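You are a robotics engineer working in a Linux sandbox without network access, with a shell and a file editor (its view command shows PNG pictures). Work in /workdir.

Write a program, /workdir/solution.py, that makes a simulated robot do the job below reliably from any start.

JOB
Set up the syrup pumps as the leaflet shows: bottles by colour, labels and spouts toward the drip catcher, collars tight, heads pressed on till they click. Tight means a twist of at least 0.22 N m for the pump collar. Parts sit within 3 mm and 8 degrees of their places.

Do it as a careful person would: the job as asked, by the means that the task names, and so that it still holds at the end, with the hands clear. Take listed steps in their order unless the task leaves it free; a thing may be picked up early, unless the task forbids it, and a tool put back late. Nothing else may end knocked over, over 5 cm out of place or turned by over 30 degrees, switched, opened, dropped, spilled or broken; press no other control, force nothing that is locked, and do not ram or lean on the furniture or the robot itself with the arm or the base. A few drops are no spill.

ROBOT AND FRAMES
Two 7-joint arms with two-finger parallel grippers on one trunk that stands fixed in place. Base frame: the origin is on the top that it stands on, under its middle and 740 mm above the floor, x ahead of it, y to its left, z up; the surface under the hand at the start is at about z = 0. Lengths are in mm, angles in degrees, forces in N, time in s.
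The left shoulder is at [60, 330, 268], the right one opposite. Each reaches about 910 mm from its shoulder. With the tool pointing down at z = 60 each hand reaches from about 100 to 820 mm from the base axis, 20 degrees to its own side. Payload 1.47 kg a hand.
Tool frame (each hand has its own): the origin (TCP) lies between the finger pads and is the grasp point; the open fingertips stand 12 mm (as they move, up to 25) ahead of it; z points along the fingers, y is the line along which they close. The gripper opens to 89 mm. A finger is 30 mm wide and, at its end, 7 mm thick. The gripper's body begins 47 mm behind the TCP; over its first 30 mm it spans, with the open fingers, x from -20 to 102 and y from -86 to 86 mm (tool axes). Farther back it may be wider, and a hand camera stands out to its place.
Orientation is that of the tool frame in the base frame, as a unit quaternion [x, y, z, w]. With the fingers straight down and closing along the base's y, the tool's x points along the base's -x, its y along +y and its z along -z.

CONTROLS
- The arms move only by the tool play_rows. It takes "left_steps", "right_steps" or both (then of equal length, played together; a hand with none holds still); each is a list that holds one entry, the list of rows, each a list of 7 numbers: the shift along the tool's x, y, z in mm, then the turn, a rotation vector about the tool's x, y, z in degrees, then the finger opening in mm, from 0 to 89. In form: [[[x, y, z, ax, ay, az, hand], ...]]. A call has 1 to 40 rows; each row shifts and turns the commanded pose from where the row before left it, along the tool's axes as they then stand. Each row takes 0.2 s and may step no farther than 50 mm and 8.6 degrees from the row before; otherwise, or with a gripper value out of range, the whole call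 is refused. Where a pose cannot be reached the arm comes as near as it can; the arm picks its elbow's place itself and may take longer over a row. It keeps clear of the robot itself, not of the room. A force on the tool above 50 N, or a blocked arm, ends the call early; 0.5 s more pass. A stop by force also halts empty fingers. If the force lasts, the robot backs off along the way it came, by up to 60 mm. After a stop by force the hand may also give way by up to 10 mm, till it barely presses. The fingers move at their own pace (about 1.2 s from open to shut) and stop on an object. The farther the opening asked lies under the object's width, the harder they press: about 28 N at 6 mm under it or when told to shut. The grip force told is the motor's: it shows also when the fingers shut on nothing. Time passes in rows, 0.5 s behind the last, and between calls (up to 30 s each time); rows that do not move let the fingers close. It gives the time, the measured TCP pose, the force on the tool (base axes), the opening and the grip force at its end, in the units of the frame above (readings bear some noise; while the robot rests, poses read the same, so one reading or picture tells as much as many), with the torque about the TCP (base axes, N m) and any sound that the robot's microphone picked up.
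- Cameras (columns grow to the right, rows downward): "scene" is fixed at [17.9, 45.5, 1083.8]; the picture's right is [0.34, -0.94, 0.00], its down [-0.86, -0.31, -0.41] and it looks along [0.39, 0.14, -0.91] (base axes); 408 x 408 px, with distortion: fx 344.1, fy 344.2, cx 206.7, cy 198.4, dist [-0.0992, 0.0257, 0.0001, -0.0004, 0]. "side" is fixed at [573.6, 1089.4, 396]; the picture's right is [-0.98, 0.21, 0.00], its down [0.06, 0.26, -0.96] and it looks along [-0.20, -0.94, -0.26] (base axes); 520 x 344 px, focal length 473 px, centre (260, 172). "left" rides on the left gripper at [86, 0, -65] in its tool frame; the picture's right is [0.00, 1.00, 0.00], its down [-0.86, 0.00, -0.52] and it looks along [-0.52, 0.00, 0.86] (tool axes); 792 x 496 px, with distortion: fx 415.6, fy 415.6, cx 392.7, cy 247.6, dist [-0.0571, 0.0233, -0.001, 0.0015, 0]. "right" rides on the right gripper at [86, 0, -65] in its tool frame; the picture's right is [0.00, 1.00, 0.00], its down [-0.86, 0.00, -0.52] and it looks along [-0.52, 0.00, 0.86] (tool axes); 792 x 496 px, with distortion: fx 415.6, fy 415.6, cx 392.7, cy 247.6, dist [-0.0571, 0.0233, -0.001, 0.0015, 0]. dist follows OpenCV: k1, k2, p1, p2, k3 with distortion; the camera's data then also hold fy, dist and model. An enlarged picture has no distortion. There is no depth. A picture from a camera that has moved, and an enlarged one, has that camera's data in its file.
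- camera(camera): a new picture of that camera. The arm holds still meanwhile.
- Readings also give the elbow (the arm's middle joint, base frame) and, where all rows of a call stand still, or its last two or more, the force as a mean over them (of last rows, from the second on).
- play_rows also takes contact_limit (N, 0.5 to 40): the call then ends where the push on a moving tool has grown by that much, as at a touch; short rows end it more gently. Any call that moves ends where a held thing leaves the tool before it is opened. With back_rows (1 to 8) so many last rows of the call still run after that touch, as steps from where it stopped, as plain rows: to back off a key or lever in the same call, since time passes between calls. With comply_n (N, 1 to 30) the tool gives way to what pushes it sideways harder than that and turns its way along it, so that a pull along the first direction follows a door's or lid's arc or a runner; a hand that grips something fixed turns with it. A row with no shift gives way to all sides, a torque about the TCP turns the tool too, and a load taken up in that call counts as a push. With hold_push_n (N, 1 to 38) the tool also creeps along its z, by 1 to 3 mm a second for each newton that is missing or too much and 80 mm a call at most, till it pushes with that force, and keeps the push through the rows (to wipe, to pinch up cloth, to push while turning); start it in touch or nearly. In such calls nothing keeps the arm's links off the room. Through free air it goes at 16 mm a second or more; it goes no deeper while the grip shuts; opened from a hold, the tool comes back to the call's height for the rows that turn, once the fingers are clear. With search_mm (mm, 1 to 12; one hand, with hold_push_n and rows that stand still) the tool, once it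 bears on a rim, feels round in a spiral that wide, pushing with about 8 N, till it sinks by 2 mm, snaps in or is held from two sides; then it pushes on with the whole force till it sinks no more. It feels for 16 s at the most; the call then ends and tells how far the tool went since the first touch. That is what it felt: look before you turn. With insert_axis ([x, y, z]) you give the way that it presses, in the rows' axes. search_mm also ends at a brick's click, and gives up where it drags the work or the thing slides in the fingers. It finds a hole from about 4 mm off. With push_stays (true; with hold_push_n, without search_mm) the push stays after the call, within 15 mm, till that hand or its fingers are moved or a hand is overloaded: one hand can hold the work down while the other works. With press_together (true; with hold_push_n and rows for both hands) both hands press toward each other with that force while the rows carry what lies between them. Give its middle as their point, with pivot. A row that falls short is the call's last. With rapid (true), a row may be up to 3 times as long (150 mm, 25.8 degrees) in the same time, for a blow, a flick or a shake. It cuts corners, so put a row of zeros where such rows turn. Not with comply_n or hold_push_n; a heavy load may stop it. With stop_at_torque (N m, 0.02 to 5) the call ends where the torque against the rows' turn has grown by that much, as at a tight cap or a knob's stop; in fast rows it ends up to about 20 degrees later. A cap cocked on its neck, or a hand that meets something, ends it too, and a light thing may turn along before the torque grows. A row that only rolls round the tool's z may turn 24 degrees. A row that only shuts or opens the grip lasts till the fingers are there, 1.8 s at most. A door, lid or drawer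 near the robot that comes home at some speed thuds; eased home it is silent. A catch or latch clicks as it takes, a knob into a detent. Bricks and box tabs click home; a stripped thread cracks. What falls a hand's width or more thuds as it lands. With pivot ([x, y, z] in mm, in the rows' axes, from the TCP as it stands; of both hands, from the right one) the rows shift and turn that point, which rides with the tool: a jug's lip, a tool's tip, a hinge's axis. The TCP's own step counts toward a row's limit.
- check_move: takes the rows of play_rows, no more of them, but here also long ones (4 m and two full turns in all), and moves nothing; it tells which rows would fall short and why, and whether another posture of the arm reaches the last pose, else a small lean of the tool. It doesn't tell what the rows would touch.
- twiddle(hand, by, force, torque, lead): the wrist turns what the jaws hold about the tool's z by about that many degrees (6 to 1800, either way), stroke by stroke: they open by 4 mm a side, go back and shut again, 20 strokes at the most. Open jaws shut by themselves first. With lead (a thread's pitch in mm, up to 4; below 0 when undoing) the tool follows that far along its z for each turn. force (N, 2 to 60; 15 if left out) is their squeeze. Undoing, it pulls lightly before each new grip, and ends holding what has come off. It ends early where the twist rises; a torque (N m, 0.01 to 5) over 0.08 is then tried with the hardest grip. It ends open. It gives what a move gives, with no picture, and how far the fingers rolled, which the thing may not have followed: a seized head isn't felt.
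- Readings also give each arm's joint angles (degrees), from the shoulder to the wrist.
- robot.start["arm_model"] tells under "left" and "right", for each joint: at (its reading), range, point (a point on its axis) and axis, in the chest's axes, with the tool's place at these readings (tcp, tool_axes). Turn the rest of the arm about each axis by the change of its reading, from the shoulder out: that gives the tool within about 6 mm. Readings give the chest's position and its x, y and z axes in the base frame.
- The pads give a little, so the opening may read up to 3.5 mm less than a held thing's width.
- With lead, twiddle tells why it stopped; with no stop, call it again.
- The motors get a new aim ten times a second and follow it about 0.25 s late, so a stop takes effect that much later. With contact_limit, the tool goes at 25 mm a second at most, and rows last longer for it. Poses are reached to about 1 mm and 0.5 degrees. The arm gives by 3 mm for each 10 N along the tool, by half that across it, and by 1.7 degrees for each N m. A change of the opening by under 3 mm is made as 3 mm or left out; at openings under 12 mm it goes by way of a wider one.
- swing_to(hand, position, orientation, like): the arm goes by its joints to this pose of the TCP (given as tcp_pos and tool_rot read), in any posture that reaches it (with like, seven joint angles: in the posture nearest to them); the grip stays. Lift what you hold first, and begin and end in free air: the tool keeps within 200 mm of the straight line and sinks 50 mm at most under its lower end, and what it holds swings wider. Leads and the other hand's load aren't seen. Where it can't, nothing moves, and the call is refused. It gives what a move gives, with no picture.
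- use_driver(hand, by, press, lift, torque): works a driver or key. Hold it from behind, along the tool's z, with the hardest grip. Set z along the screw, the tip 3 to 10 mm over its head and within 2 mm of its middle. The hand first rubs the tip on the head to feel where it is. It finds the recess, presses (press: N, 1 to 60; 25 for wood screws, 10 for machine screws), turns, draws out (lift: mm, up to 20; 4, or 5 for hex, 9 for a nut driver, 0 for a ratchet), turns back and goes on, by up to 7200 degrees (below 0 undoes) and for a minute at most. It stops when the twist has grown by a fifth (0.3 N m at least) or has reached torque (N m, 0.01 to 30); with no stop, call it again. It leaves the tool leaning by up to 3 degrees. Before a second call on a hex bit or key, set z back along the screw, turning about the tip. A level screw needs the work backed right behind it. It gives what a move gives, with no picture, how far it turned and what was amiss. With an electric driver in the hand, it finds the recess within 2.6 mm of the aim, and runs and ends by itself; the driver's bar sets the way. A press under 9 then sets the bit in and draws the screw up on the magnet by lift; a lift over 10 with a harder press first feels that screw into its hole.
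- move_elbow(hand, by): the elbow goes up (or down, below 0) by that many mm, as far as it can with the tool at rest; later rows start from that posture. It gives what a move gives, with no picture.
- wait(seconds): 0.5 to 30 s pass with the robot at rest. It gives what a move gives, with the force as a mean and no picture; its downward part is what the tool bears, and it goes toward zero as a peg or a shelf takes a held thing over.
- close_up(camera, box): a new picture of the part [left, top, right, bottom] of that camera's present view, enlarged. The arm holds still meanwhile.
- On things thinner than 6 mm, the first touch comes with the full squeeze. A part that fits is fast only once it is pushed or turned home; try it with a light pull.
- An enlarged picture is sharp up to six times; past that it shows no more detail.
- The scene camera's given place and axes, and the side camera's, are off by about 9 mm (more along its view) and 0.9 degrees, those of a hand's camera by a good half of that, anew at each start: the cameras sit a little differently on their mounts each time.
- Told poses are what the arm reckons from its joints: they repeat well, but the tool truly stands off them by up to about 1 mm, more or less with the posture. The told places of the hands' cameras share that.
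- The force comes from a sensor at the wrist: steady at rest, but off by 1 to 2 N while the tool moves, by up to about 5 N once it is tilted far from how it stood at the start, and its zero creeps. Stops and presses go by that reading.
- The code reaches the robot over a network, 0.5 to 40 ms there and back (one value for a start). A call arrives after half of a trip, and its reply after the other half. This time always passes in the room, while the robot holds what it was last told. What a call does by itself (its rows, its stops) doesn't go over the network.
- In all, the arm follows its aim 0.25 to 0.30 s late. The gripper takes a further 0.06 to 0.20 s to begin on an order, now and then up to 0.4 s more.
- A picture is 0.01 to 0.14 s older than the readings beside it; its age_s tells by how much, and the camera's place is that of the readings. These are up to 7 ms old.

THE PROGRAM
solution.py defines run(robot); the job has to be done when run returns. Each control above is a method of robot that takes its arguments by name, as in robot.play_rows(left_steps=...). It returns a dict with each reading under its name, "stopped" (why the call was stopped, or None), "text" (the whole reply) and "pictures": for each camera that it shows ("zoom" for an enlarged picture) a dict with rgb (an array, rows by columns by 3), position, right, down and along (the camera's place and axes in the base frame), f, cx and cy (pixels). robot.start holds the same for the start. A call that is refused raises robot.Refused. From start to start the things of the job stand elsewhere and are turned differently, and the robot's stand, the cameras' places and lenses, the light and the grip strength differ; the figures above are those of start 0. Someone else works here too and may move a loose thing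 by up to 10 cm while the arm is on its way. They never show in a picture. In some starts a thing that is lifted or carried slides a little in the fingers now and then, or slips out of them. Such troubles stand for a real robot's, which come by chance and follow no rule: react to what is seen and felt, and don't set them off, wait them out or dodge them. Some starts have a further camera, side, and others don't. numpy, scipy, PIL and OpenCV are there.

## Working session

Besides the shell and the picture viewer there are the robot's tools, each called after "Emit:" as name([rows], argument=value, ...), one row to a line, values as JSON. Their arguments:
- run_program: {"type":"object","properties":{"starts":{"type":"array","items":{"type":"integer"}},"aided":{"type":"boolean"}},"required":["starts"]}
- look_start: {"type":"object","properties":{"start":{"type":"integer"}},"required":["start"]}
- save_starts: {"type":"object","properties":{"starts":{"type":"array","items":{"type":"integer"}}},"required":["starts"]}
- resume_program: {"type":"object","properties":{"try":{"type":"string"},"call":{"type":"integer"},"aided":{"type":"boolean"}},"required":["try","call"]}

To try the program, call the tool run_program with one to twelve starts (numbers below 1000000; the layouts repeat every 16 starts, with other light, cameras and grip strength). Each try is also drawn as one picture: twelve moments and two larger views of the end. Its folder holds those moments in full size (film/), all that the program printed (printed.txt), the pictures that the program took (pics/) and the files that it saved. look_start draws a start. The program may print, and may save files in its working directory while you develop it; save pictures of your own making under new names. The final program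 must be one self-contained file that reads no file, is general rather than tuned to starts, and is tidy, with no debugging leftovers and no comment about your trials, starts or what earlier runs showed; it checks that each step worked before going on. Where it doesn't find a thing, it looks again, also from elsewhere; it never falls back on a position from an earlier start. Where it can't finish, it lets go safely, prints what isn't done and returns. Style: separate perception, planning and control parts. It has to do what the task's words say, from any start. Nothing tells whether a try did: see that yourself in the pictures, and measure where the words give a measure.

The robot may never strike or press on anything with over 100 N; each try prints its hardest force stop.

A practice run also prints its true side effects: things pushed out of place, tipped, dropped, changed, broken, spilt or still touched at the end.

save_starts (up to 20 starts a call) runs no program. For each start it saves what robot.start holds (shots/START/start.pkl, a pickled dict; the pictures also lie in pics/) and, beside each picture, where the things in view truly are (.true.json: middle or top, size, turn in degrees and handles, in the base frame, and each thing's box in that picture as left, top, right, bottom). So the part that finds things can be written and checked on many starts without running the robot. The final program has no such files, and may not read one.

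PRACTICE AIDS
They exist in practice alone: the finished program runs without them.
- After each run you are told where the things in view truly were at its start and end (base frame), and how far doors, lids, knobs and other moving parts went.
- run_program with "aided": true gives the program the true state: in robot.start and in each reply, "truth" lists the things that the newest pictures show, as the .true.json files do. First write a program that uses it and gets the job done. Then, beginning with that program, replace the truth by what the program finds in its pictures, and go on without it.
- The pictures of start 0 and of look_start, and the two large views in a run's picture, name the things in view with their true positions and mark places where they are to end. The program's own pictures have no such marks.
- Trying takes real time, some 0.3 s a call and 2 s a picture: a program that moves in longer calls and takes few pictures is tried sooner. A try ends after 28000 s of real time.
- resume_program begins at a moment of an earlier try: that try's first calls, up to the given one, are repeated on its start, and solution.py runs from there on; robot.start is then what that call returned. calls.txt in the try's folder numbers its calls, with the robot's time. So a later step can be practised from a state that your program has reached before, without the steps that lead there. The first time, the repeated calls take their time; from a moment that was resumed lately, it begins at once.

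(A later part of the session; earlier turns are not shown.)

```bash
cd /workdir; cat src/d_survey.py
```

```text
def line_with_ends(half):
    """The outline of a lone straight edge; an edge that runs on beyond its ends matches it badly."""
    ends = [samples(between((side * (half + 10), 0, 0), (side * (half + 100), 0, 0), 6), (1, 0, 0), 0)
            for side in (-1, 1)]
    return np.vstack([samples(between((-half, 0, 0), (half, 0, 0), 6), (0, 1, 0), 0), *ends])


def turns(*angles):
    return tuple(twist(about_z=angle) for angle in angles)


@dataclass(frozen=True)
class Sought:
    """How a kind of thing is searched for on the chart and then confirmed in the views."""
    shape: Shape
    level: float
    step: float                     # of the chart
    yaws: tuple                     # tried on the chart
    spread: tuple                   # tried in the views
    share: float                    # of its edge samples that must show there
    guesses: tuple = turns(0)       # poses that the chart cannot tell apart
    outline: np.ndarray = None      # if not that of the shape's top

    def candidates(self, views, foot, most):
        outline = top_outline(self.shape, self.level) if self.outline is None else self.outline
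        poses = Chart(views, self.step).search(outline, foot + self.level, self.yaws, most)
        return [raised(pose, foot) for pose in poses]


SOUGHT = {
    "leaflet": Sought(LEAFLET, 5.0, 4.0, range(0, 180, 2), (25, 6, 0, 0, 0, 1.5), 0.8, turns(0, 180),
                      line_with_ends(210)),
    "jar": Sought(JAR, 0.0, 4.0, (0,), (10, 10, 0, 0, 0, 0), 0.56, outline=samples(spokes(40) * 50, spokes(40), 0)),
    "caddy": Sought(CADDY, CADDY_TOP, 4.0, range(0, 360, 3), (6, 6, 0, 0, 0, 3), 0.55),
    "rack": Sought(RACK, RACK_TOP, 4.0, range(0, 180, 3), (6, 5, 0, 0, 0, 3), 0.55),
    "bottle": Sought(BOTTLE, NECK_Z - 1, 1.5, (0,), (2, 2, 0, 0, 0, 17), 0.5, turns(0, 30, 60)),
    "catcher": Sought(CATCHER, CATCHER_TOP, 2.5, range(0, 180, 3), (4.2, 3, 0, 0, 0, 2.5), 0.55),
    "head": Sought(HEAD, 25.0, 2.0, range(0, 360, 10), (3, 3, 0, 0, 0, 8), 0.5),
    "collar": Sought(COLLAR, 19.4, 1.5, (0,), (2, 2, 0, 0, 0, 0), 0.55),
    "spring": Sought(SPRING, 21.0, 1.5, (0,), (2, 2, 0, 0, 0, 0), 0.5),
}


def best_views(views, thing, others, most):
    """The views that show the thing best: much of it, and from near by."""
    points = mapped(thing.pose, thing.shape.points[::max(1, len(thing.shape.points) // 40)])
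    points = points[points[:, 2] >= np.median(points[:, 2])]
    worth = np.array([view.sees(points, others).mean() ** 2 / length(view.eye - thing.middle) for view in views])
    return [views[index] for index in np.argsort(-worth)[:most] if worth[index] > 0]


def slots_astray(catcher, views, others):
    """By how many slots the catcher's row of slots in the views is shifted against its pose."""
    shifts = np.arange(-3, 4)
    xs = SLOTS_X[0] + np.arange(shifts[0], len(SLOTS_X) + shifts[-1]) * SLOT_PITCH
    points, votes = mapped(catcher.pose, lattice(xs, (-8, 8, -17.6, 17.6), [CATCHER_TOP + 0.5])), np.zeros(len(xs))
    for view in views:
        seen = view.sees(points, others).reshape(-1, 4).all(1)
        tones = np.log(read_pixels(view.rgb, view.project(points)).mean(1) + 4).reshape(-1, 4)
        darker = tones[:, 2:].min(1) - tones[:, :2].max(1)
        if seen.any() and (usual := np.median(darker[seen])) > 0.1:
            votes += seen * (np.clip(darker / usual, 0, 1) - 0.4)
    return shifts[np.argmax(np.convolve(votes, np.ones(len(SLOTS_X)), "valid") - 0.1 * np.abs(shifts))]


def locate(thing, views, spread, others):
    """The thing's match near its pose; the spread counts along level axes."""
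    match = fit(thing, views, spread, others=others, axes=thing.pose if thing.standing else twist(*thing.middle))
    if thing.name == "catcher" and (astray := slots_astray(thing.at(match.pose), views, others)):
        return fit(thing.at(match.pose @ twist(x=astray * SLOT_PITCH)), views, np.minimum(spread, 1), others=others)
    return match


def confirm(thing, views, spread, others, guesses=turns(0)):
    """The thing's best match near its pose, in the views that show it best."""
    near = best_views(views, thing, others, 4)
    return max((locate(thing.at(thing.pose @ guess), near, spread, others) for guess in guesses),
               key=lambda match: match.share)


def overlaps(thing, others):
    """Whether the thing would stand in the room that another takes up."""
    points = mapped(thing.pose, (thing.shape.points + thing.shape.middle) / 2)
    return any(other.distance(points).min() < 0 for other in others
               if length(other.middle - thing.middle) < other.shape.radius + thing.shape.radius)


def find(name, count, views, others, foot=0.0):
    """Up to so many things of a kind that stand on the foot's level, clear of the others; the clearest first."""
    sought, good, tried = SOUGHT[name], [], 0
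    for pose in sought.candidates(views, foot, 24):
        thing = Thing(name, sought.shape, pose)
        if not overlaps(thing, others):
            match, tried = confirm(thing, views, sought.spread, others, sought.guesses), tried + 1
            if match.good(sought.share) and not overlaps(thing.at(match.pose), others):
                good.append(match)
        if tried >= count + 2 and len(good) >= count:
            break
    NOTE(name, tried, good)
    found = []
    for match in sorted(good, key=lambda match: -match.share):
        if len(found) < count and not overlaps(thing := Thing(name, sought.shape, match.pose), found):
            found.append(thing)
    return found


def bodies_in(rack, views, others):
    """The bodies that hang in the rack."""
    hung = [Thing("body", BODY, rack.pose @ twist(x, 0, RACK_TOP - FLANGE_Z)) for x in RACK_X]
    matches = [confirm(body, views, (3, 3, 0, 0, 0, 0), [rack, *others]) for body in hung]
    NOTE("bodies", [round(match.share, 2) for match in matches])
    return [Thing("body", BODY, match.pose) for match in matches if match.good()]


# By how much a part is tipped and rolled when it rests on a level, and when it leans on something.
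RESTING = {"catcher": [(0, 0)], "bottle": [(0, 0), (90, 0)], "body": [(84.6, 0)],
           "collar": [(0, 0), (90, 0), (180, 0)], "spring": [(0, 0), (90, 0)],
           "head": [(0, 0), (78.7, 12), (78.7, 168), (180, 0)]}
LEANING = {"catcher": [(8, 0), (22, 90)], "bottle": [(20, 0), (72, 0), (108, 0)],
           "body": [(0, 0), (58, 0), (73, 0), (97, 0), (110, 0)],
           "collar": [(28, 0), (65, 0), (115, 0), (152, 0)], "spring": [],
           "head": [(78.7, 90 + side * by) for side in (-1, 1) for by in (90, 104, 118, 135)]}
# The share of its edge samples from which on a part is taken to be recognised.
TELLING = {"catcher": 0.6, "bottle": 0.6, "body": 0.68, "collar": 0.68, "spring": 0.72, "head": 0.5}


def rough_poses(name, feet, views, others):
    """Poses, each with its attitude, in which a part with its middle over one of the feet may show in the views.

    Feet on the table are lifted onto whatever stands there.
    """
    shape, centre, guesses = PARTS[name], feet.mean(0), []
    ground = Ground([] if feet[:, 2].any() else others, centre)
    maps = [EdgeMap(view, centre, [other for other in others if other.name in ("collar", "spring", "head")])
            for view in views]
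    for attitude in RESTING[name] + LEANING[name]:
        tries, rest = [], resting(shape, *attitude)
        for yaw in spaced(0, 360, np.degrees(5 / shape.radius))[1:]:
            thing = Thing(name, shape, upright(*centre, yaw) @ rest)
            shifts = feet - centre + np.outer(ground.lifts(thing, feet - centre), UP)
            scores, count = map(sum, zip(*(edges.scores(thing, shifts) for edges in maps)))
            tries.append((scores.max() / (count + 20), attitude, twist(*shifts[scores.argmax()]) @ thing.pose))
        guesses += sorted(tries, key=lambda found: -found[0])[:3]
    return [guess[1:] for guess in sorted(guesses, key=lambda found: -found[0])[:10]]


def recognise(name, feet, views, others):
    """The best match of a part that lies in any way over the feet. The odder the pose, the less its share counts."""
    shape, matches = PARTS[name], [Match(np.eye(4), 0.0, 0)]
    for attitude, pose in rough_poses(name, feet, views, others):
        thing, rise = Thing(name, shape, pose), 3.0 * (pose[2, 3] > resting(shape, *attitude)[2, 3] + 0.5)
        for spread, doubt in (((3, 3, rise, 0, 0, 230 / shape.radius), 0.05 * (attitude in LEANING[name])),
                              ((1.5, 1.5, 2.5 + rise, 9, 9, 3), 0.06)):
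            thing = thing.at(fit(thing, views, spread, others=others, axes=twist(*thing.middle)).pose)
            if not doubt or min(other.distance(thing.points).min() for other in others) < 6:
                match = loose_match(thing, views, others)
                matches.append(replace(match, share=match.share - doubt - 10 / max(match.count, 1)))
    return max(matches, key=lambda match: match.share)


HUES = {"red": 0.0, "orange": 30.0, "green": 130.0}


def colours_on(views, pose, patch, normal, others):
    """For each view that shows a flat patch, given in the pose's frame: its colours, and how large it shows."""
    points, normal = mapped(pose, patch), pose[:3, :3] @ normal
    for view in views:
        sight = view.eye - points.mean(0)
        if (facing := unit(sight) @ normal) > 0.15 and view.sees(points, others).mean() > 0.9:
            yield read_pixels(view.rgb, view.project(points)) + 4.0, facing * 400 / length(sight)


def hue_of(views, pose, patch, normal, others):
    """The patch's hue, or None where no view shows it."""
    tints = [size * (colours / colours.sum(1, keepdims=True)).mean(0) @ np.exp(2j * np.pi * np.arange(3) / 3)
             for colours, size in colours_on(views, pose, patch, normal, others)]
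    return float(np.angle(sum(tints), deg=True)) if tints else None


def name_hues(hues, names):
    """Deals out the colours' names to the hues, each at most once."""
    return min(itertools.permutations(names, len(hues)),
               key=lambda order: sum(wrapped(hue - HUES[name]) ** 2 for hue, name in zip(hues, order)))


TAGS = [lattice(x + spaced(-24, 24, 4), [-2.6], (20, 24, 28)) for x in POCKETS_X]
LABEL_PATCHES = np.array([lattice((-14, -12, 12, 14), [-25.2], (72, 76, 80, 84)),     # paper beside the label's dot
                          lattice((-3, -1, 1, 3), [-25.2], (74, 76, 78, 80)),         # the dot
                          lattice((-12, -4, 4, 12), [-25.2], (94, 96, 98, 100))])     # the bottle above the label
FACES = (0, 90, 180, 270)


def pocket_colours(caddy, views, others):
    """The colours of the pockets' tags, or None where the views leave them open."""
    hues = [hue_of(views, caddy.pose, tag, (0, -1, 0), others) for tag in TAGS]
    NOTE("tags", hues)
    return None if None in hues else name_hues(hues, HUES)


def hue_of_bottle(bottle, views):
    """The hue of the side that lies uppermost."""
    if bottle.standing:
        return hue_of(views, bottle.pose, spokes(16) * 19 + UP * SHOULDER_Z, UP, []) or 0.0
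    up = bottle.pose[2, :3]
    return hue_of(views, bottle.pose, lattice([0], spaced(-16, 16, 4), (95, 99)) + 25.2 * up, up, []) or 0.0


def shows_label(pose, views, others):
    """Whether the -y side of a bottle at this pose bears the label; None where no view shows that side."""
    shown = list(colours_on(views, pose, LABEL_PATCHES.reshape(-1, 3), (0, -1, 0), others))
    if not shown or max(size for _, size in shown) < 0.2:
        return None
    pale = np.log([np.median(colours.min(1).reshape(3, -1), axis=1) for colours, _ in shown])
    NOTE("label", yaw_of(pose), np.average(pale[:, 0] - pale[:, 1:].max(1), weights=[size ** 2 for _, size in shown]))
    return bool(np.average(pale[:, 0] - pale[:, 1:].max(1), weights=[size ** 2 for _, size in shown]) > 0.4)


def narrow_label(bottle, views, others):
    """Strikes out the sides that the views show bare. Once one side is left, it becomes the bottle's -y side."""
    shown = {turn: shows_label(bottle.pose @ twist(about_z=turn), views, others) for turn in bottle.label_turns}
    left = [turn for turn in shown if shown[turn]] or [turn for turn in shown if shown[turn] is None] or FACES
    if len(left) == 1:
        bottle.pose, left = bottle.pose @ twist(about_z=left[0]), [0]
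    bottle.label_turns = tuple(left)


# =============================================================================
# Perception: what stands where on the table
# =============================================================================

SHOULDERS = {"left": np.array([60.0, 330.0, 268.0]), "right": np.array([60.0, -330.0, 268.0])}
TRUNK = [Thing("post", POST, np.eye(4)), Thing("mast", MAST, twist(-5, 0, 105, about_y=-13))]
ROBOT = [*TRUNK, *(Thing("arm", ARM_FOOT, upright(*shoulder[:2])) for shoulder in SHOULDERS.values())]

SEATS_Z = {"bottle": POCKET_FLOOR, "body": POCKET_FLOOR + NECK_Z - FLANGE_Z, "collar": 125.0, "spring": 144.6,
           "head": 170.0}
UNFASTENED = {"collar": 9.0, "head": 6.0}       # how much higher these rest till they are screwed or pressed down
SLOTS = [("catcher", 1), *itertools.product(SEATS_Z, (1, 0, 2))]


def seat(name, pocket):
    """A part's place in the caddy's frame."""
    if name == "catcher":
        return upright(0, TRAY_Y, TRAY_FLOOR)
    return upright(POCKETS_X[pocket], POCKET_Y, SEATS_Z[name])


def feet_around(points):
    """The points over which the middle of a part may be if it shows, perhaps only in part, as this patch."""
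    reach = min(length(points - points.mean(0), axis=1).max() + 8, 46)
    feet = lattice(*[spaced(-reach, reach, 2)] * 2, [0])
    return points.mean(0) + feet[length(feet, axis=1) < reach]


class Bench:
    """What is known to be on the table. Placed parts are kept by their slot, a name and a pocket."""

    def __init__(self):
        self.caddy, self.loose, self.fixtures, self.placed = None, [], [], {}
        self.colours = None     # of the pockets
        self.first_views, self.first_things = [], []

    def things(self, *without):
        """All that takes up room, but for these."""
        known = [self.caddy, *self.placed.values(), *self.loose, *self.fixtures]
        return [thing for thing in known if thing is not None and thing not in without]

    def place_of(self, name, pocket):
        return self.caddy.pose @ seat(name, pocket)

    def stack(self, pocket):
        return [part for (name, where), part in self.placed.items() if where == pocket and name != "catcher"]

    def open_pockets(self, name):
        return [pocket for kind, pocket in SLOTS if kind == name and (kind, pocket) not in self.placed]

    def lacking(self, name):
        """How many parts of a kind are not accounted for."""
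        return len(self.open_pockets(name)) - sum(part.name == name for part in self.loose)

    def missing(self):
        return [name for name in PARTS if self.lacking(name) > 0]

    def pocket_under(self, part):
        """The open pocket in or over which a loose part stands, or None."""
        return next((pocket for pocket in self.open_pockets(part.name)
                     if part.standing and apart(part.pose, self.place_of(part.name, pocket)) < 20), None)

    def sits(self, part, pocket):
        """Whether a part that stands over the pocket is the right one, and is down on its seat."""
        offset = inverse(self.place_of(part.name, pocket)) @ part.pose
        if part.name == "bottle" and not (part.colour == self.colours[pocket] and part.label_turns == (0,)
                                          and abs(yaw_of(offset)) < 8):
            return False
        return length(offset[:2, 3]) < 5 and -3 < offset[2, 3] < UNFASTENED.get(part.name, 0.0) + 2.7

    def note_seated(self):
        """Counts the loose parts that sit on their seats as placed."""
        for part in list(self.loose):
            if (pocket := self.pocket_under(part)) is not None and self.sits(part, pocket):
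                self.loose.remove(part)
                rest = raised(self.place_of(part.name, pocket), UNFASTENED.get(part.name, 0.0))
                self.placed[part.name, pocket] = part.at(upright(*rest[:3, 3], yaw_of(part.pose)))

    def move_station(self, pose):
        change = pose @ inverse(self.caddy.pose)
        for part in (self.caddy, *self.placed.values()):
            part.pose = change @ part.pose

    def find_caddy(self, views):
        """Finds the caddy, and with it how the camera sits. Tells whether it did."""
        for pose in SOUGHT["caddy"].candidates(views, 0.0, 4):
            caddy = Thing("caddy", CADDY, pose)
            views[0].mount.error = np.zeros(6)
            match = calibrate(views[0].mount, best_views(views, caddy, [], 6), caddy, 18.0)
            NOTE("caddy", match, views[0].mount.error)
            if match.good(0.72):
                self.caddy = caddy.at(upright(*match.pose[:2, 3], 0, yaw_of(match.pose)))
                return True
        return False

    def find_station(self, views):
        """Finds the caddy anew, with whatever is in it. Tells whether it did."""
        station = joined("station", [self.caddy, *self.placed.values()])
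        best = confirm(station, views, (5, 5, 0, 0, 0, 2), ROBOT)
        if not best.good(0.55):
            guesses = SOUGHT["caddy"].candidates(views, 0.0, 4)
            guesses += [catcher.pose @ twist(about_z=turn) @ twist(y=-TRAY_Y, z=-TRAY_FLOOR) for turn in (0, 180)
                        for catcher in find("catcher", 1, views, ROBOT, TRAY_FLOOR)]
            best = max([best, *(confirm(station.at(pose), views, (6, 6, 0, 0, 0, 3), ROBOT) for pose in guesses)],
                       key=lambda match: match.share)
        NOTE("station", best)
        if best.good(0.45):
            self.move_station(best.pose)
        return best.good(0.45)

    def find_fixtures(self, views):
        """Finds what is not to be moved, and the bodies in the rack."""
        if not any(thing.name == "wall" for thing in self.fixtures):
            self.fixtures = find("leaflet", 1, views, [self.caddy, *ROBOT])
            self.fixtures += [Thing("wall", WALL, leaflet.pose) for leaflet in self.fixtures]
            self.fixtures += find("jar", 1, views, self.things() + ROBOT)
        self.loose = [part for part in self.loose if not (part.name == "body" and part.standing)]
        racks = [thing for thing in self.fixtures if thing.name == "rack"]
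        self.fixtures = [thing for thing in self.fixtures if thing not in racks]
        others = self.things() + ROBOT
        if not any(confirm(rack, views, (2, 2, 0, 0, 0, 1), others).good(0.5) for rack in racks):
            racks = find("rack", 2, views, others) or racks
        if hung := {rack: bodies_in(rack, views, others) for rack in racks}:
            self.fixtures.append(max(hung, key=lambda rack: len(hung[rack])))
            self.loose += hung[self.fixtures[-1]][:self.lacking("body")]

    def add(self, part):
        self.loose.append(replace(part, label_turns=FACES) if part.name == "bottle" else part)

    def find_standing(self, views):
        """Finds the missing parts that stand on the table, the large ones first."""
        for name in ("bottle", "catcher", "head", "collar", "spring"):
            for part in find(name, self.lacking(name), views, self.things() + ROBOT) if self.lacking(name) else ():
                self.add(part)

    def check_loose(self, views):
        """Forgets the loose parts that the views do not show where they were."""
        for part in list(self.loose):
            match = confirm(part, views, (2, 2, 0, 0, 0, 2), self.things() + ROBOT)
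            if match.good(0.55):
                part.pose = match.pose
            else:
                NOTE("gone", part, match)
                self.loose.remove(part)

    def forget_near(self, tool):
        self.loose = [part for part in self.loose if length(part.middle[:2] - tool[:2, 3]) > 90]

    def remember(self, views):
        self.first_views, self.first_things = views, [replace(thing) for thing in self.things()]

    def novelties(self, views):
        """Where something shows that was not there at first and is not known: each by its feet and its clearness."""
        def changed(things, others):
            return [thing for thing in things
                    if not any(thing.name == other.name and length(thing.points - other.points, axis=1).max() < 4
                               for other in others)]

        now = self.things()
        patches = new_patches(views, self.first_views, changed(now, self.first_things) + ROBOT,
                              changed(self.first_things, now))
        return [(feet_around(np.c_[points, np.zeros(len(points))]), clearness) for clearness, points in patches[:5]]

    def hiding_places(self, near):
        """The feet of the places in the caddy where the part that is due may have come to rest, the near ones first."""
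        name = next(name for name in PARTS if self.open_pockets(name))
        seats = [mapped(self.place_of(name, pocket), lattice(*[spaced(-6, 6, 2)] * 2, spaced(0, 28, 2)))
                 for pocket in self.open_pockets(name)]
        tops = [mapped(self.caddy.pose, lattice(x + spaced(-48, 48, 2.5), spaced(-80, 80, 2.5), [0])) for x in POCKETS_X]
        return [feet for group in (seats, tops) if self.lacking(name)
                for feet in sorted(group, key=lambda feet: length(feet.mean(0)[:2] - near[:2, 3]))]

    def examine(self, feet, sure, views):
        """Adds the missing parts that the views show over the feet."""
        while views and self.missing():
            matches = {name: recognise(name, feet, views, self.things() + ROBOT) for name in self.missing()}
            NOTE("examined", feet.mean(0), sure, len(views), list(matches.items()))
            name = max(matches, key=lambda name: matches[name].share - TELLING[name])
            part = Thing(name, PARTS[name], matches[name].pose)
            if not matches[name].good(TELLING[name] - 0.15 * sure) or overlaps(part, self.loose):
                return
            self.add(part)
            sure = False

    def name_bottles(self, views):
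        bottles = [part for part in self.loose if part.name == "bottle"]
        colours = set(HUES) - {part.colour for part in self.placed.values()}
        for bottle, colour in zip(bottles, name_hues([hue_of_bottle(bottle, views) for bottle in bottles], colours)):
            bottle.colour = colour
        NOTE("stock", self.loose, self.fixtures)
```

```bash
cd /workdir; cat src/z_debug.py x/t31.py x/ed.py x/cp.py x/q4.py
```

```text
import pickle, time, traceback, copy
np.set_printoptions(precision=2, suppress=True, linewidth=200)
_log = open('log.txt', 'w', buffering=1)
def SAY(*a): print(*a, file=_log)
class Counting:
    "numbers the calls as calls.txt does"
    def __init__(s, robot, n=0): s._r, s.n, s.truth = robot, n, {}
    def __getattr__(s, name):
        a = getattr(s._r, name)
        if name in ('start', 'Refused'): return a
        def call(**kw):
            s.n += 1
            r = a(**kw); s.last = r
            return r
        return call
def LOG(hand, rows, options):
    r = hand.reply
    extra = {k: v for k, v in r.items() if not k.startswith(('left_', 'right_', 'chest', 'text', 'pictures', 'truth', 'time_s', 'left joints', 'right joints', 'stopped in', 'stops so')) and v is not None}
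    if 'stopped' in extra: extra['stopped'] = extra['stopped'].split('; the commanded')[0].replace('the force on the tool ', '').replace('stopped in ', '').replace(' (left hand)', '').replace('changed by as much as was asked', 'touch')
    SAY(f" #{hand.robot.n} {r['time_s']:.0f}s {hand.side[0]} {len(rows)}r {options or ''} at {hand.pose[:3,3]} F{hand.force} T{hand._reading('ft_torque')} op {hand.opening}/{r[hand.side+'_gripper_force']} J{[round(a) for a in r[hand.side+'_joint angles']]} {extra or ''}")
def CHECKED(hand, reply, poses):
    if 'every row is in reach' not in reply['text']:
        import re; m = re.search(r'row (\d+)', reply['text'])
        NOTE('cannot', len(poses), poses[min(int(m[1]), len(poses)) - 1][:3, 3].round() if m else '', reply['text'][:400].replace('\n', ' '))
def KEEP(hand, picture):
    tool = camera_pose(picture) @ inverse(hand.camera)
    p = {k: v for k, v in picture.items() if k != 'rgb'}
    p.update(truth=hand.robot.last.get('truth'), reading=hand.pose, load=_JOB[0].load and (_JOB[0].load.name, _JOB[0].load.pose.copy()))
    p.update(png=cv2.imencode('.png', picture['rgb'])[1], hand=hand.side, tool=tool, mount=hand.mount.error.copy(), opening=hand.opening)
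    pickle.dump(p, open(f'v{hand.robot.n:03d}.pkl', 'wb'))
def _txt(a):
    if isinstance(a, Match): return f'[{a.pose[:3,3]} yaw {yaw_of(a.pose):.2f} tilt {tilt_of(a.pose):.1f} share {a.share:.2f} n {a.count}]'
    if isinstance(a, Thing): return f'<{a.name}{a.colour} {a.pose[:3,3].round(0)} {yaw_of(a.pose):.0f}' + ('>' if a.standing else f' tilt {tilt_of(a.pose):.0f} ax {heading(a.pose[:3,2]):.0f}>')
    if isinstance(a, float): return f'{a:.2f}'
    if isinstance(a, (list, tuple)): return '(' + ' '.join(map(_txt, a)) + ')'
    return str(a)
_ROBOT, _JOB = [None], [None]
def NOTE(*a): SAY(f'  v{_ROBOT[0].n}', *map(_txt, a))
def TRUE(name, near=None):
    T = [(t['centre'], t['yaw'], t['tilt'], t['foot_top_z']) for t in _ROBOT[0].last.get('truth', []) if name in t['name']]
    return T if near is None else sorted(T, key=lambda t: length(np.array(t[0][:2]) - near[:2]))[:1]
SHAPES = dict(caddy=CADDY, catcher=CATCHER, bottle=BOTTLE, body=BODY, collar=COLLAR, spring=SPRING, head=HEAD, rack=RACK, wall=WALL, leaflet=LEAFLET, jar=JAR)
KEEP_VIEWS = False
_HOLDS = [*HOLDS.values(), *FALLEN_HOLDS.values(), *sum(SHIFTING_HOLDS.values(), [])]
def _plain(o, memo):
    if isinstance(o, Shape):
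        for k, v in SHAPES.items():
            if o is v: return ('@shape', k)
        o.__dict__.pop('skin', None)
    if isinstance(o, Counting): return ('@robot',)
    if isinstance(o, Hold): return ('@hold', _HOLDS.index(o))
    if isinstance(o, View): return ('@view', {**_plain(o.__dict__, memo), 'tones': 0, 'jpg': cv2.imencode('.jpg', o.rgb, [1, 97])[1] if KEEP_VIEWS else None})
    if isinstance(o, collections.deque): return ('@deque',)
    if isinstance(o, (list, tuple)): return type(o)(_plain(x, memo) for x in o)
    if isinstance(o, dict): return {k: _plain(v, memo) for k, v in o.items() if k not in ('pictures', 'truth', 'text', 'rgb')}
    if globals().get(type(o).__name__) is type(o) and hasattr(o, '__dict__'):
        if id(o) in memo: return ('@ref', id(o))
        memo.add(id(o)); return ('@obj', type(o).__name__, _plain(o.__dict__, memo), id(o))
    return o
def _rich(o, memo):
    tag = o[0] if isinstance(o, tuple) and len(o) and isinstance(o[0], str) else ''
    if tag == '@shape': return SHAPES[o[1]]
    if tag == '@robot': return _ROBOT[0]
    if tag == '@hold': return _HOLDS[o[1]]
    if tag == '@view':
        x = object.__new__(View); x.__dict__.update(_rich(o[1], memo)); del x.__dict__['tones']
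        x.rgb = np.zeros((496, 792, 3), np.uint8) if x.jpg is None else cv2.imdecode(x.jpg, 1); return x
    if tag == '@deque': return collections.deque(maxlen=200)
    if tag == '@ref': return memo[o[1]]
    if tag == '@obj':
        x = memo[o[3]] = object.__new__(globals()[o[1]]); x.__dict__.update(_rich(o[2], memo)); return x
    if isinstance(o, (list, tuple)): return type(o)(_rich(x, memo) for x in o)
    if isinstance(o, dict): return {k: _rich(v, memo) for k, v in o.items()}
    return o
def CHECKPOINT(job, *extra):
    n = _ROBOT[0].n
    pickle.dump(_plain(dict(n=n, job=job, extra=extra), set()), open(f'state{n:03d}.pkl', 'wb'))
    SAY('  == checkpoint', n)
def begin(robot):
    _ROBOT[0] = robot = Counting(robot); robot.last = robot.start
    if STATE is None: return Job(robot), None
    st = _rich(pickle.loads(STATE), {}); robot.n = st['n']; job = st['job']
    for h in (job.hand, job.idle): h.lens['rgb'] = np.zeros((496, 792, 3), np.uint8)
    for k, v in Job(robot).__dict__.items() if 'left' in robot.start.get('pictures', {}) and 'right' in robot.start.get('pictures', {}) else (): job.__dict__.setdefault(k, v)
    return job, st['extra']
def script(job, extra):
    if extra is None: job.make_room()
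    job.work(extra is not None)
    job.travel(home(job.hand.side))
def run(robot):
    job, extra = begin(robot); _JOB[0] = job
    try:
        script(job, extra)
        NOTE('END', job.steps_left()[:2], len(job.steps_left()))
    except Exception:
        SAY(traceback.format_exc()); raise
def HELD(plan): return f't{azimuth_and_lean(plan.held)[0]:.0f} l{slant_of(plan.held):.0f} {plan.held[:3,3].round()}' + ('' if plan.part.standing else f' pick s{slant_of(plan.grasp):.0f} r{roll_of(plan.side, plan.grasp):.0f} rel s{slant_of(plan.release):.0f} r{roll_of(plan.side, plan.release):.0f} {plan.place[:3,3].round()}')

LAYOUT_AT = [(282,254),(425,92),(220,241),(444,183),(366,233),(395,207),(383,278),(379,199),(359,340),(287,169),(377,131),(360,251),(412,175),(472,135),(416,182),(457,172)]
def layout_of(job):
    return int(np.argmin(length(np.array(LAYOUT_AT) - job.bench.caddy.pose[:2, 3], axis=1)))
def arm_drops(job, drops):
    "drops: {number of placed parts: row}"
    travel = job.travel
    def dropping(goal):
        n = len(job.bench.placed)
        if job.load is None or n not in drops or job.hand.side != 'left' or not job.plan.part.standing:
            return travel(goal)
        hand = job.hand
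        poses = next((p for p in itertools.islice(routes(hand.side, hand.aim, goal, hand.asked, job.obstacles(), job.load), 5) if hand.can_follow(p)), None)
        if poses is None: return travel(goal)
        k = int(drops.pop(n) * min(len(poses), 20))
        poses = (poses + [poses[-1]] * 3)[:k + 3]
        rows = hand._rows(poses, hand.aim)
        for row in rows[k:]: row[6] = job.plan.hold.width + 14
        hand._play(rows); hand.aim = poses[-1]; hand.asked = rows[-1][6]
        NOTE('DROPPED', job.load.name, k, poses[k][:3, 3])
        raise Setback('injected drop')
    job.travel = dropping
def truth_note(job):
    NOTE('truth', [(t['name'], t['centre'], t['yaw'], t['tilt']) for t in _ROBOT[0].last.get('truth', [])])
def script(job, extra):
    if extra is None:
        job.make_room(); job.first_survey()
    k = layout_of(job); rng = np.random.default_rng(100 * SALT + k)
    drops = {first + int(rng.integers(3)): rng.random() for first, p in zip((1, 4, 7, 10, 13), ODDS) if rng.random() < p}
    if rng.random() < 0.25: drops[0] = rng.random()
    if k in QUIET or extra is not None: drops = {}
    NOTE('layout', k, sorted(drops.items()))
    plain = CHECKPOINT
    def checkpoint(job, *extra):
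        t = job.__dict__.pop('travel', None); plain(job, *extra); job.travel = t
    globals()['CHECKPOINT'] = checkpoint
    arm_drops(job, drops)
    job.work(True)
    job.travel(home(job.hand.side))
SALT, ODDS, QUIET = 1, (0.5, 0.8, 0.7, 0.7, 0.8), ()
def sub(f,a,b,n=1):
    f='/workdir/src/'+f; s=open(f).read(); assert s.count(a)>=1,(f,a); open(f,'w').write(s.replace(a,b) if n==0 else s.replace(a,b,n))
def between(f,a,b,new):
    f='/workdir/src/'+f; s=open(f).read(); i=s.index(a); j=s.index(b,i) if b else len(s); open(f,'w').write(s[:i]+new+s[j:])
A,B,C,D,S,P,F,G,H,Z='a_geometry.py b_models.py c_vision.py d_chart.py d_survey.py e_plan.py f_control.py g_job.py h_steps.py z_debug.py'.split()
"offline job from a checkpoint: job=cp(run,start,n)"
import sys; sys.path.insert(0,'/workdir'); sys.path.insert(0,'/workdir/x')
import dev
from dev import *
src=open('/workdir/src/z_debug.py').read().replace("open('log.txt', 'w', buffering=1)","sys.stdout")
exec(src,dev.__dict__)
class R: n=0; last={}
dev._ROBOT[0]=R()
def cp(run,start,n):
    fs=sorted(glob.glob(RUN((run,start))+'/state*.pkl'),key=lambda f:abs(int(f.split('state')[-1][:-4])-n))
    j=dev._rich(L(fs[0]),{})['job']; j.__dict__.pop('travel',None)
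    for h in (j.hand,j.idle): h.lens['rgb']=np.zeros((496,792,3),np.uint8)
    return j
Hand.can_follow=lambda s,*a:True
def use(j,side):
    if side!=j.hand.side: j.hand,j.idle=j.idle,j.hand; j.hand.aim=home(side)
Job.use=use
txt=dev._txt
def views_of(run,start,lo,hi,mount=None):
    out=[]
    for n in nums((run,start)):
        if lo<n<=hi: v=V(f'{RUN((run,start))}/v{n:03d}.pkl',mount); v.n=n; out.append(v)
    return out
def blockers(j,part,side='left'):
    O=[o for o in j.obstacles(side=side) if o is not part]; C=collections.Counter()
    for hold in (hold_for(part),*(() if part.standing else SHIFTING_HOLDS.get(part.name,()))):
        for held,_ in hold.grasps(part):
            tool=part.pose@held; way=[*(backed_off(part,tool,by) for by in (0,25,50,APPROACH)),drawn_out(part,hold,tool)]
            if not all(in_reach(side,p) for p in (way[0],*way[-2:])): C[hold.height,'reach']+=1; continue
            cl=gripper_at(tool,hold.width+3)
            if lowest(cl)<.5: C[hold.height,'low']+=1; continue
            if gap(cl,[part],5.)<0: C[hold.height,'self']+=1; continue
            b=tuple(o.name for o in O if clearance(way,hold.width+hold.spare,[o],enough=5.)<1)
            C[hold.height,b or 'OK']+=1
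    return dict(C)
"novelty on run 31: q4.py start:n ..."
from cp import *
import re
def setup(run,st,n):
    "state just before the drop at call n, and the views of the survey after it"
    fs=sorted(int(f.split('state')[-1][:-4]) for f in glob.glob(RUN((run,st))+'/state*.pkl'))
    j=cp(run,st,max(f for f in fs if f<=n)); j0=cp(run,st,fs[0]); m=j.hand.mount; b=j.bench
    b.first_views=[v for v in views_of(run,st,0,fs[0],m) if v.dist.any()]; b.first_things=j0.bench.things()
    later=views_of(run,st,n,n+110,m); whole=[]
    for v in later:
        if v.dist.any() and len(whole)<17 and (not whole or v.n-whole[-1].n<12): whole.append(v)
    T={}
    for v in whole:
        for t in L(f'{RUN((run,st))}/v{v.n:03d}.pkl')['truth']: T[t['name'],tuple(np.round(np.array(t['centre'])/5))]=t
    return j,whole,[v for v in later if v.n>whole[-1].n and not v.dist.any()],list(T.values())
def drops(run,st):
    log=open(RUN((run,st))+'/log.txt').read()
    return [int(n) for n in re.findall(r'v(\d+) SETBACK (?:injected|the left arm was stopped \(stopped|the fingers did not)',log)]
if __name__=='__main__':
  dev.NOTE=lambda *a:None
  for a in sys.argv[1:]:
    st,*ns=map(int,a.split(':'))
    for n in ns or drops(31,st):
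        j,whole,close,T=setup(31,st,n); b=j.bench; t0=time.time()
        b.find_station(whole); b.check_loose(whole); b.find_fixtures(whole)
        odd=[t for t in T if any(k in t['name'] for k in b.missing()) and not any(p.name in t['name'] and length(p.middle[:2]-t['centre'][:2])<12 for p in b.things())]
        t1=time.time(); N=b.novelties(whole)
        print(st,n,len(whole),[(t['name'][5:],np.array(t['centre']).astype(int).tolist(),t['tilt']) for t in odd],'|',[(f.mean(0)[:2].round().astype(int).tolist(),round(float(c),2)) for f,c in N],round(time.time()-t1),flush=True)
```

```bash
cd /workdir; cat src/c_vision.py
```

```text
# =============================================================================
# Perception: pictures, and fitting a model's edges to them
# =============================================================================

def camera_pose(picture):
    axes = np.c_[picture["right"], picture["down"], picture["along"]]
    pose = np.eye(4)
    pose[:3, :3], pose[:3, 3] = Rotation.from_matrix(axes).as_matrix(), picture["position"]
    return pose


@dataclass(eq=False)
class Mount:
    """How a camera truly sits, as a correction to its told pose."""
    error: np.ndarray = field(default_factory=lambda: np.zeros(6))

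    @property
    def known(self):
        return self.error.any()


class View:
    """A picture with its camera, and the things known to stand in its way."""

    def __init__(self, picture, mount, in_the_way=()):
        self.rgb, self.told, self.mount = picture["rgb"], camera_pose(picture), mount
        self.in_the_way = list(in_the_way)
        self.focal = np.array([picture["f"], picture.get("fy", picture["f"])])
        self.centre = np.array([picture["cx"], picture["cy"]])
        self.dist = np.array(picture.get("dist", np.zeros(5)), float)
        self.size = np.array(self.rgb.shape[1::-1])

    @property
    def pose(self):
        return self.told @ twist(*self.mount.error)

    @property
    def eye(self):
        return self.pose[:3, 3]

    @property
    def matrix(self):
        return np.array([[self.focal[0], 0, self.centre[0]], [0, self.focal[1], self.centre[1]], [0, 0, 1]])

    @cached_property
    def tones(self):
        """The picture on a scale on which its grain is about the same in dark and light."""
        return 16 * np.sqrt(self.rgb.astype(np.float32) + 6)

    def uncovered(self, things, margin):
        """A mask of the pixels that lie farther than the margin from these things."""
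        free = np.ones(self.rgb.shape[:2], np.uint8)
        for thing in things:
            for hull in thing.shape.hulls:
                points = mapped(thing.pose, hull)
                points = points[mapped(inverse(self.pose), points)[:, 2] > 20]
                if len(points):
                    cv2.fillConvexPoly(free, cv2.convexHull(self.project(points).astype(np.int32)), 0)
        return cv2.erode(free, np.ones((2 * margin + 1,) * 2, np.uint8))

    def straightened(self, things):
        """The tones without the lens's distortion, and a mask of what neither the hand nor these things cover."""
        free = self.uncovered(self.in_the_way, 12) & self.uncovered(things, 2)
        return [cv2.undistort(image, self.matrix, self.dist) for image in (self.tones, free)]

    def project(self, points):
        local = mapped(inverse(self.pose), points)
        x, y = np.moveaxis(np.clip(local[..., :2] / np.maximum(local[..., 2:], 1e-3), -3, 3), -1, 0)
        k1, k2, p1, p2, k3 = self.dist
        square = x * x + y * y
        gain = 1 + square * (k1 + square * (k2 + square * k3))
        bent = [x * gain + 2 * p1 * x * y + p2 * (square + 2 * x * x),
                y * gain + 2 * p2 * x * y + p1 * (square + 2 * y * y)]
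        return np.stack(bent, -1) * self.focal + self.centre

    def rays(self, pixels):
        flat = cv2.undistortPoints(np.asarray(pixels, float).reshape(-1, 1, 2), self.matrix, self.dist)[:, 0]
        return np.c_[flat, np.ones(len(flat))] @ self.pose[:3, :3].T

    def on_level(self, pixels, z):
        rays = self.rays(pixels)
        return self.eye + rays * (z - self.eye[2]) / np.minimum(rays[:, 2:], -1e-3)

    def holds(self, pixels, margin=3):
        return ((pixels > margin) & (pixels < self.size - 1 - margin)).all(-1)

    def sees(self, points, things=()):
        """Which of the points are in the picture and hidden by none of the things."""
        seen = self.holds(self.project(points))
        for thing in (*things, *self.in_the_way):
            seen[seen] = ~hidden_by(thing, points[seen], self.eye)
        return seen


def hidden_by(thing, points, eye):
    """Follows the lines of sight from the points to the eye; tells which run into the thing."""
    to_local = inverse(thing.pose)
    points, eye = mapped(to_local, points), mapped(to_local, eye)
    ways, ends = unit(eye - points), length(eye - points, axis=1)
    nearest = np.sum((thing.shape.middle - points) * ways, axis=1)
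    miss = length(points + ways * nearest[:, None] - thing.shape.middle, axis=1)
    gone, ends = np.maximum(nearest - thing.shape.radius, 0.0), np.minimum(ends, nearest + thing.shape.radius)
    hidden = np.zeros(len(points), bool)
    going = np.flatnonzero((miss < thing.shape.radius + 2) & (gone < ends))
    while len(going):
        gap = thing.shape.distance(points[going] + ways[going] * gone[going, None])
        hidden[going] = gap < -0.3
        gone[going] += np.maximum(gap, 1.5)
        going = going[~hidden[going] & (gone[going] < ends[going])]
    return hidden


def read_pixels(image, pixels):
    """The image's values at pixel places of any array shape."""
    flat = pixels.reshape(-1, 2).astype(np.float32)
    padded = np.zeros((-(-len(flat) // 1024) * 1024 + 1024, 2), np.float32)
    padded[:len(flat)] = flat
    values = cv2.remap(image, padded.reshape(-1, 1024, 2), None, cv2.INTER_LINEAR, borderMode=cv2.BORDER_REPLICATE)
    return values.reshape(-1, *image.shape[2:])[:len(flat)].reshape(*pixels.shape[:-1], *image.shape[2:])


class Outline:
    """The visible edge samples of a thing in one view, and what the picture shows across them."""

    def __init__(self, view, thing, others=()):
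        edges = thing.shape.edges(mapped(inverse(thing.pose), view.eye))
        edges = edges[view.sees(mapped(thing.pose, edges[:, :3]), [thing, *others])]
        self.view, self.local, self.signs = view, edges[:, :3], edges[:, 6]
        points, outward = mapped(thing.pose, self.local), edges[:, 3:6] @ thing.pose[:3, :3].T
        self.pixels = view.project(points)
        along = unit(view.project(points + 0.1 * unit(np.cross(outward, view.eye - points))) - self.pixels)
        across = (view.project(points + 0.1 * outward) - self.pixels) * 10
        self.normals = unit(across - along * np.sum(across * along, 1, keepdims=True))
        self.scale = view.focal[0] / length(view.eye - thing.middle)

    def __len__(self):
        return len(self.local)

    def offsets(self, pose):
        """How far the samples move across their edges, in pixels, if the thing is at this pose."""
        return np.sum((self.view.project(mapped(pose, self.local)) - self.pixels) * self.normals, axis=1)

    def profiles(self, reach):
        """Offsets out to the reach, and how clear an edge (0 to 1) each sample has at each."""
        step = max(0.5, reach / 80)
        blur = max(1.0, step, min(0.2 * self.scale, 1.6)) / step
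        count, spare = int(np.ceil(reach / step)), int(5 * blur)
        offsets = np.arange(-count - spare, count + spare + 1) * step
        along = self.normals[:, ::-1] * [1, -1] * np.clip(0.35 * self.scale, 0.7, 2.0)
        pixels = (self.pixels[:, None, None] + offsets[:, None, None] * self.normals[:, None, None]
                  + np.arange(-2, 3)[:, None] * along[:, None, None])
        tones = read_pixels(self.view.tones, pixels).mean(2)
        slope = ndimage.gaussian_filter1d(tones, blur, axis=1, order=1) * blur * 2.5
        contrast = np.sqrt(np.mean(slope ** 2, axis=2))
        contrast *= slope.sum(2) * self.signs[:, None] >= 0
        contrast = np.maximum(contrast - 0.7 * ndimage.gaussian_filter1d(contrast, 4 * blur, axis=1), 0)
        clear = contrast / (contrast + 6) * self.view.holds(pixels[:, :, 2], 1)
        return offsets[spare:-spare], clear[:, spare:-spare]

    def nearest_edges(self, reach):
        """For each sample, the offset of the clearest edge within the reach, and how clear it is."""
        offsets, clear = self.profiles(reach + 1)
        peaks = (clear[:, 1:-1] >= clear[:, :-2]) & (clear[:, 1:-1] > clear[:, 2:])
        liking = peaks * clear[:, 1:-1] * (1 - 0.35 * (offsets[1:-1] / (reach + 1)) ** 2)
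        rows, best = np.arange(len(self)), liking.argmax(1) + 1
        before, here, after = (clear[rows, best + side] / (1 - clear[rows, best + side]) for side in (-1, 0, 1))
        part = 0.5 * (before - after) / np.minimum(before - 2 * here + after, -1e-6)
        found = liking.max(1) > 0
        return np.where(found, offsets[best] + part * (offsets[1] - offsets[0]), 0), clear[rows, best] * found


@dataclass
class Match:
    """Where a thing was found, the share of its edge samples that show there, and their number."""
    pose: np.ndarray
    share: float
    count: int

    def good(self, share=0.55, count=20):
        return self.share >= share and self.count >= count


SCATTER = 2 * qmc.Sobol(6, seed=0).random(8192) - 1
CLEAR_EDGE = 0.3


class Fitter:
    """Moves a thing in the axes of a frame till its edges lie on those in the views."""

    def __init__(self, thing, views, others=(), axes=None):
        self.thing, self.views, self.others = thing, views, [other for other in others if other is not thing]
        self.axes = thing.pose if axes is None else axes
        self.held = inverse(self.axes) @ thing.pose
        self.change = np.zeros(6)

    def pose(self, change):
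        return self.axes @ twist(*change) @ self.held

    def outlines(self):
        moved = self.thing.at(self.pose(self.change))
        return [outline for view in self.views if len(outline := Outline(view, moved, self.others))]

    def slopes(self, outline):
        return np.stack([outline.offsets(self.pose(self.change + 0.1 * axis)) * 10 for axis in np.eye(6)], 1)

    def search(self, spread):
        """Jumps to the best of many changes scattered within the spread."""
        free = np.count_nonzero(spread)
        count = {1: 128, 2: 1024, 3: 4096}.get(free, 8192)
        changes = np.zeros((count, 6))
        changes[1:, spread > 0] = SCATTER[1:count, :free] * spread[spread > 0]
        scores = -0.01 * np.sum((changes / np.maximum(spread, 1e-6)) ** 2, axis=1)
        for outline in self.outlines():
            moves = (self.slopes(outline) @ changes.T).astype(np.float32)
            offsets, clear = outline.profiles(np.abs(moves).max() + 1)
            step = offsets[1] - offsets[0]
            gap = 1.7 * moves.std() / count ** (1 / free) / step
            clear = ndimage.maximum_filter1d(clear, 2 * int(0.7 * gap) + 1, axis=1)
            clear = ndimage.gaussian_filter1d(clear, max(0.5 * gap, 0.5), axis=1)
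            scores += np.take_along_axis(clear, np.rint((moves - offsets[0]) / step).astype(int), 1).sum(0)
        self.change = self.change + changes[scores.argmax()]

    def settle(self, slack, reach):
        """One robust least-squares step toward the nearest edges; slack is how far each axis may be off."""
        slopes, misses, weights = [np.zeros((0, 6))], [np.zeros(0)], [np.zeros(0)]
        for outline in self.outlines():
            within = max(1.5, reach * outline.scale)
            offsets, clear = outline.nearest_edges(within)
            slopes.append(self.slopes(outline) / within)
            misses.append(offsets / within)
            weights.append(clear * (clear > CLEAR_EDGE / 2))
        slopes, misses, weights = np.vstack(slopes), np.concatenate(misses), np.concatenate(weights)
        stiffness, step = 1 / np.maximum(slack, 1e-4) ** 2, np.zeros(6)
        for _ in range(8):
            trust = weights / (1 + ((misses - slopes @ step) / 0.35) ** 2)
            step = np.linalg.solve(slopes.T * trust @ slopes + np.diag(stiffness),
                                   slopes.T * trust @ misses - stiffness * self.change)
        self.change = self.change + step

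    def match(self):
        shown = [np.zeros(0, bool)]
        for outline in self.outlines():
            within = max(1.2, 0.5 * outline.scale)
            offsets, clear = outline.nearest_edges(within)
            shown.append((clear > CLEAR_EDGE) & (np.abs(offsets) < within))
        shown = np.concatenate(shown)
        return Match(self.pose(self.change), float(shown.sum() / max(len(shown), 1)), len(shown))


def fit(thing, views, spread, slack=(0,) * 6, others=(), axes=None):
    """Finds the thing within the spread (three shifts, three turns) of its pose; it may also give by the slack."""
    spread, matches = np.array(spread, float), []
    for shares in ((), (1.0, 0.3) if spread[:3].max() < 8 else (1.0, 0.35, 0.12)):
        fitter = Fitter(thing, views, others, axes)
        for share in shares:
            fitter.search(spread * share)
        for reach in (1.0, 0.6, 0.4):
            fitter.settle(np.maximum(spread, slack), reach)
        matches.append(fitter.match())
    return max(matches, key=lambda match: match.share)


def loose_match(thing, views, others):
    """The thing's match at its pose, where each view may be off by as much as the arm errs."""
    matches = []
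    for view in views:
        fitter = Fitter(thing, [view], others, twist(*thing.middle))
        for reach in (1.4, 0.8, 0.5):
            fitter.settle(np.array([1, 1, 1, 0.2, 0.2, 0.2]), reach)
        matches.append(fitter.match())
    count = sum(match.count for match in matches)
    return Match(thing.pose, sum(match.share * match.count for match in matches) / max(count, 1), count)


def calibrate(mount, views, caddy, spread, others=(), close_view=None):
    """Finds the mount's error from several views of the caddy; returns the caddy's match.

    A view of the open fingers, posed in the tool's frame, pins down the camera's place.
    """
    seen_at = [fit(caddy, [view], (spread, spread, spread, 0, 0, spread / 6), (0, 0, 0, 1.5, 1.5, 0), others)
               for view in views]
    pairs = [(view, found.pose) for view, found in zip(views, seen_at) if found.good(0.45, 60)]
    if len(pairs) < 3:
        return Match(caddy.pose, 0.0, 0)
    guess = np.r_[mount.error, caddy.pose[:2, 3], 0.0, yaw_of(caddy.pose)]
    expected = np.array([6, 6, 8, 1, 1, 1, 1e4, 1e4, 1 if close_view else 0.01, 1e4])
    for reach, close_reach in ((1.5, 0), (2.5, 10), (2.0, 4), (1.5, 2)):
        outlines = [Outline(view, caddy.at(pose), others) for view, pose in pairs]
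        edges = [outline.nearest_edges(reach) for outline in outlines]
        if close_view and close_reach:
            fingers = Outline(close_view, Thing("fingers", OPEN_FINGERS, np.eye(4)))
            finger_edges = fingers.nearest_edges(close_reach)

        def misses(values):
            mount.error = values[:6]
            pose = upright(*values[6:])
            found = [(outline.offsets(pose) - offsets) * clear for outline, (offsets, clear) in zip(outlines, edges)]
            if close_view and close_reach:
                found += [(fingers.offsets(np.eye(4)) - finger_edges[0]) * finger_edges[1]] * 12
            return np.concatenate([*found, values / expected])

        guess = least_squares(misses, guess, loss="soft_l1", f_scale=0.3).x
        mount.error = guess[:6]
        pairs = [(view, upright(*guess[6:])) for view, _ in pairs]
    return loose_match(caddy.at(upright(*guess[6:])), [view for view, _ in pairs], others)
```

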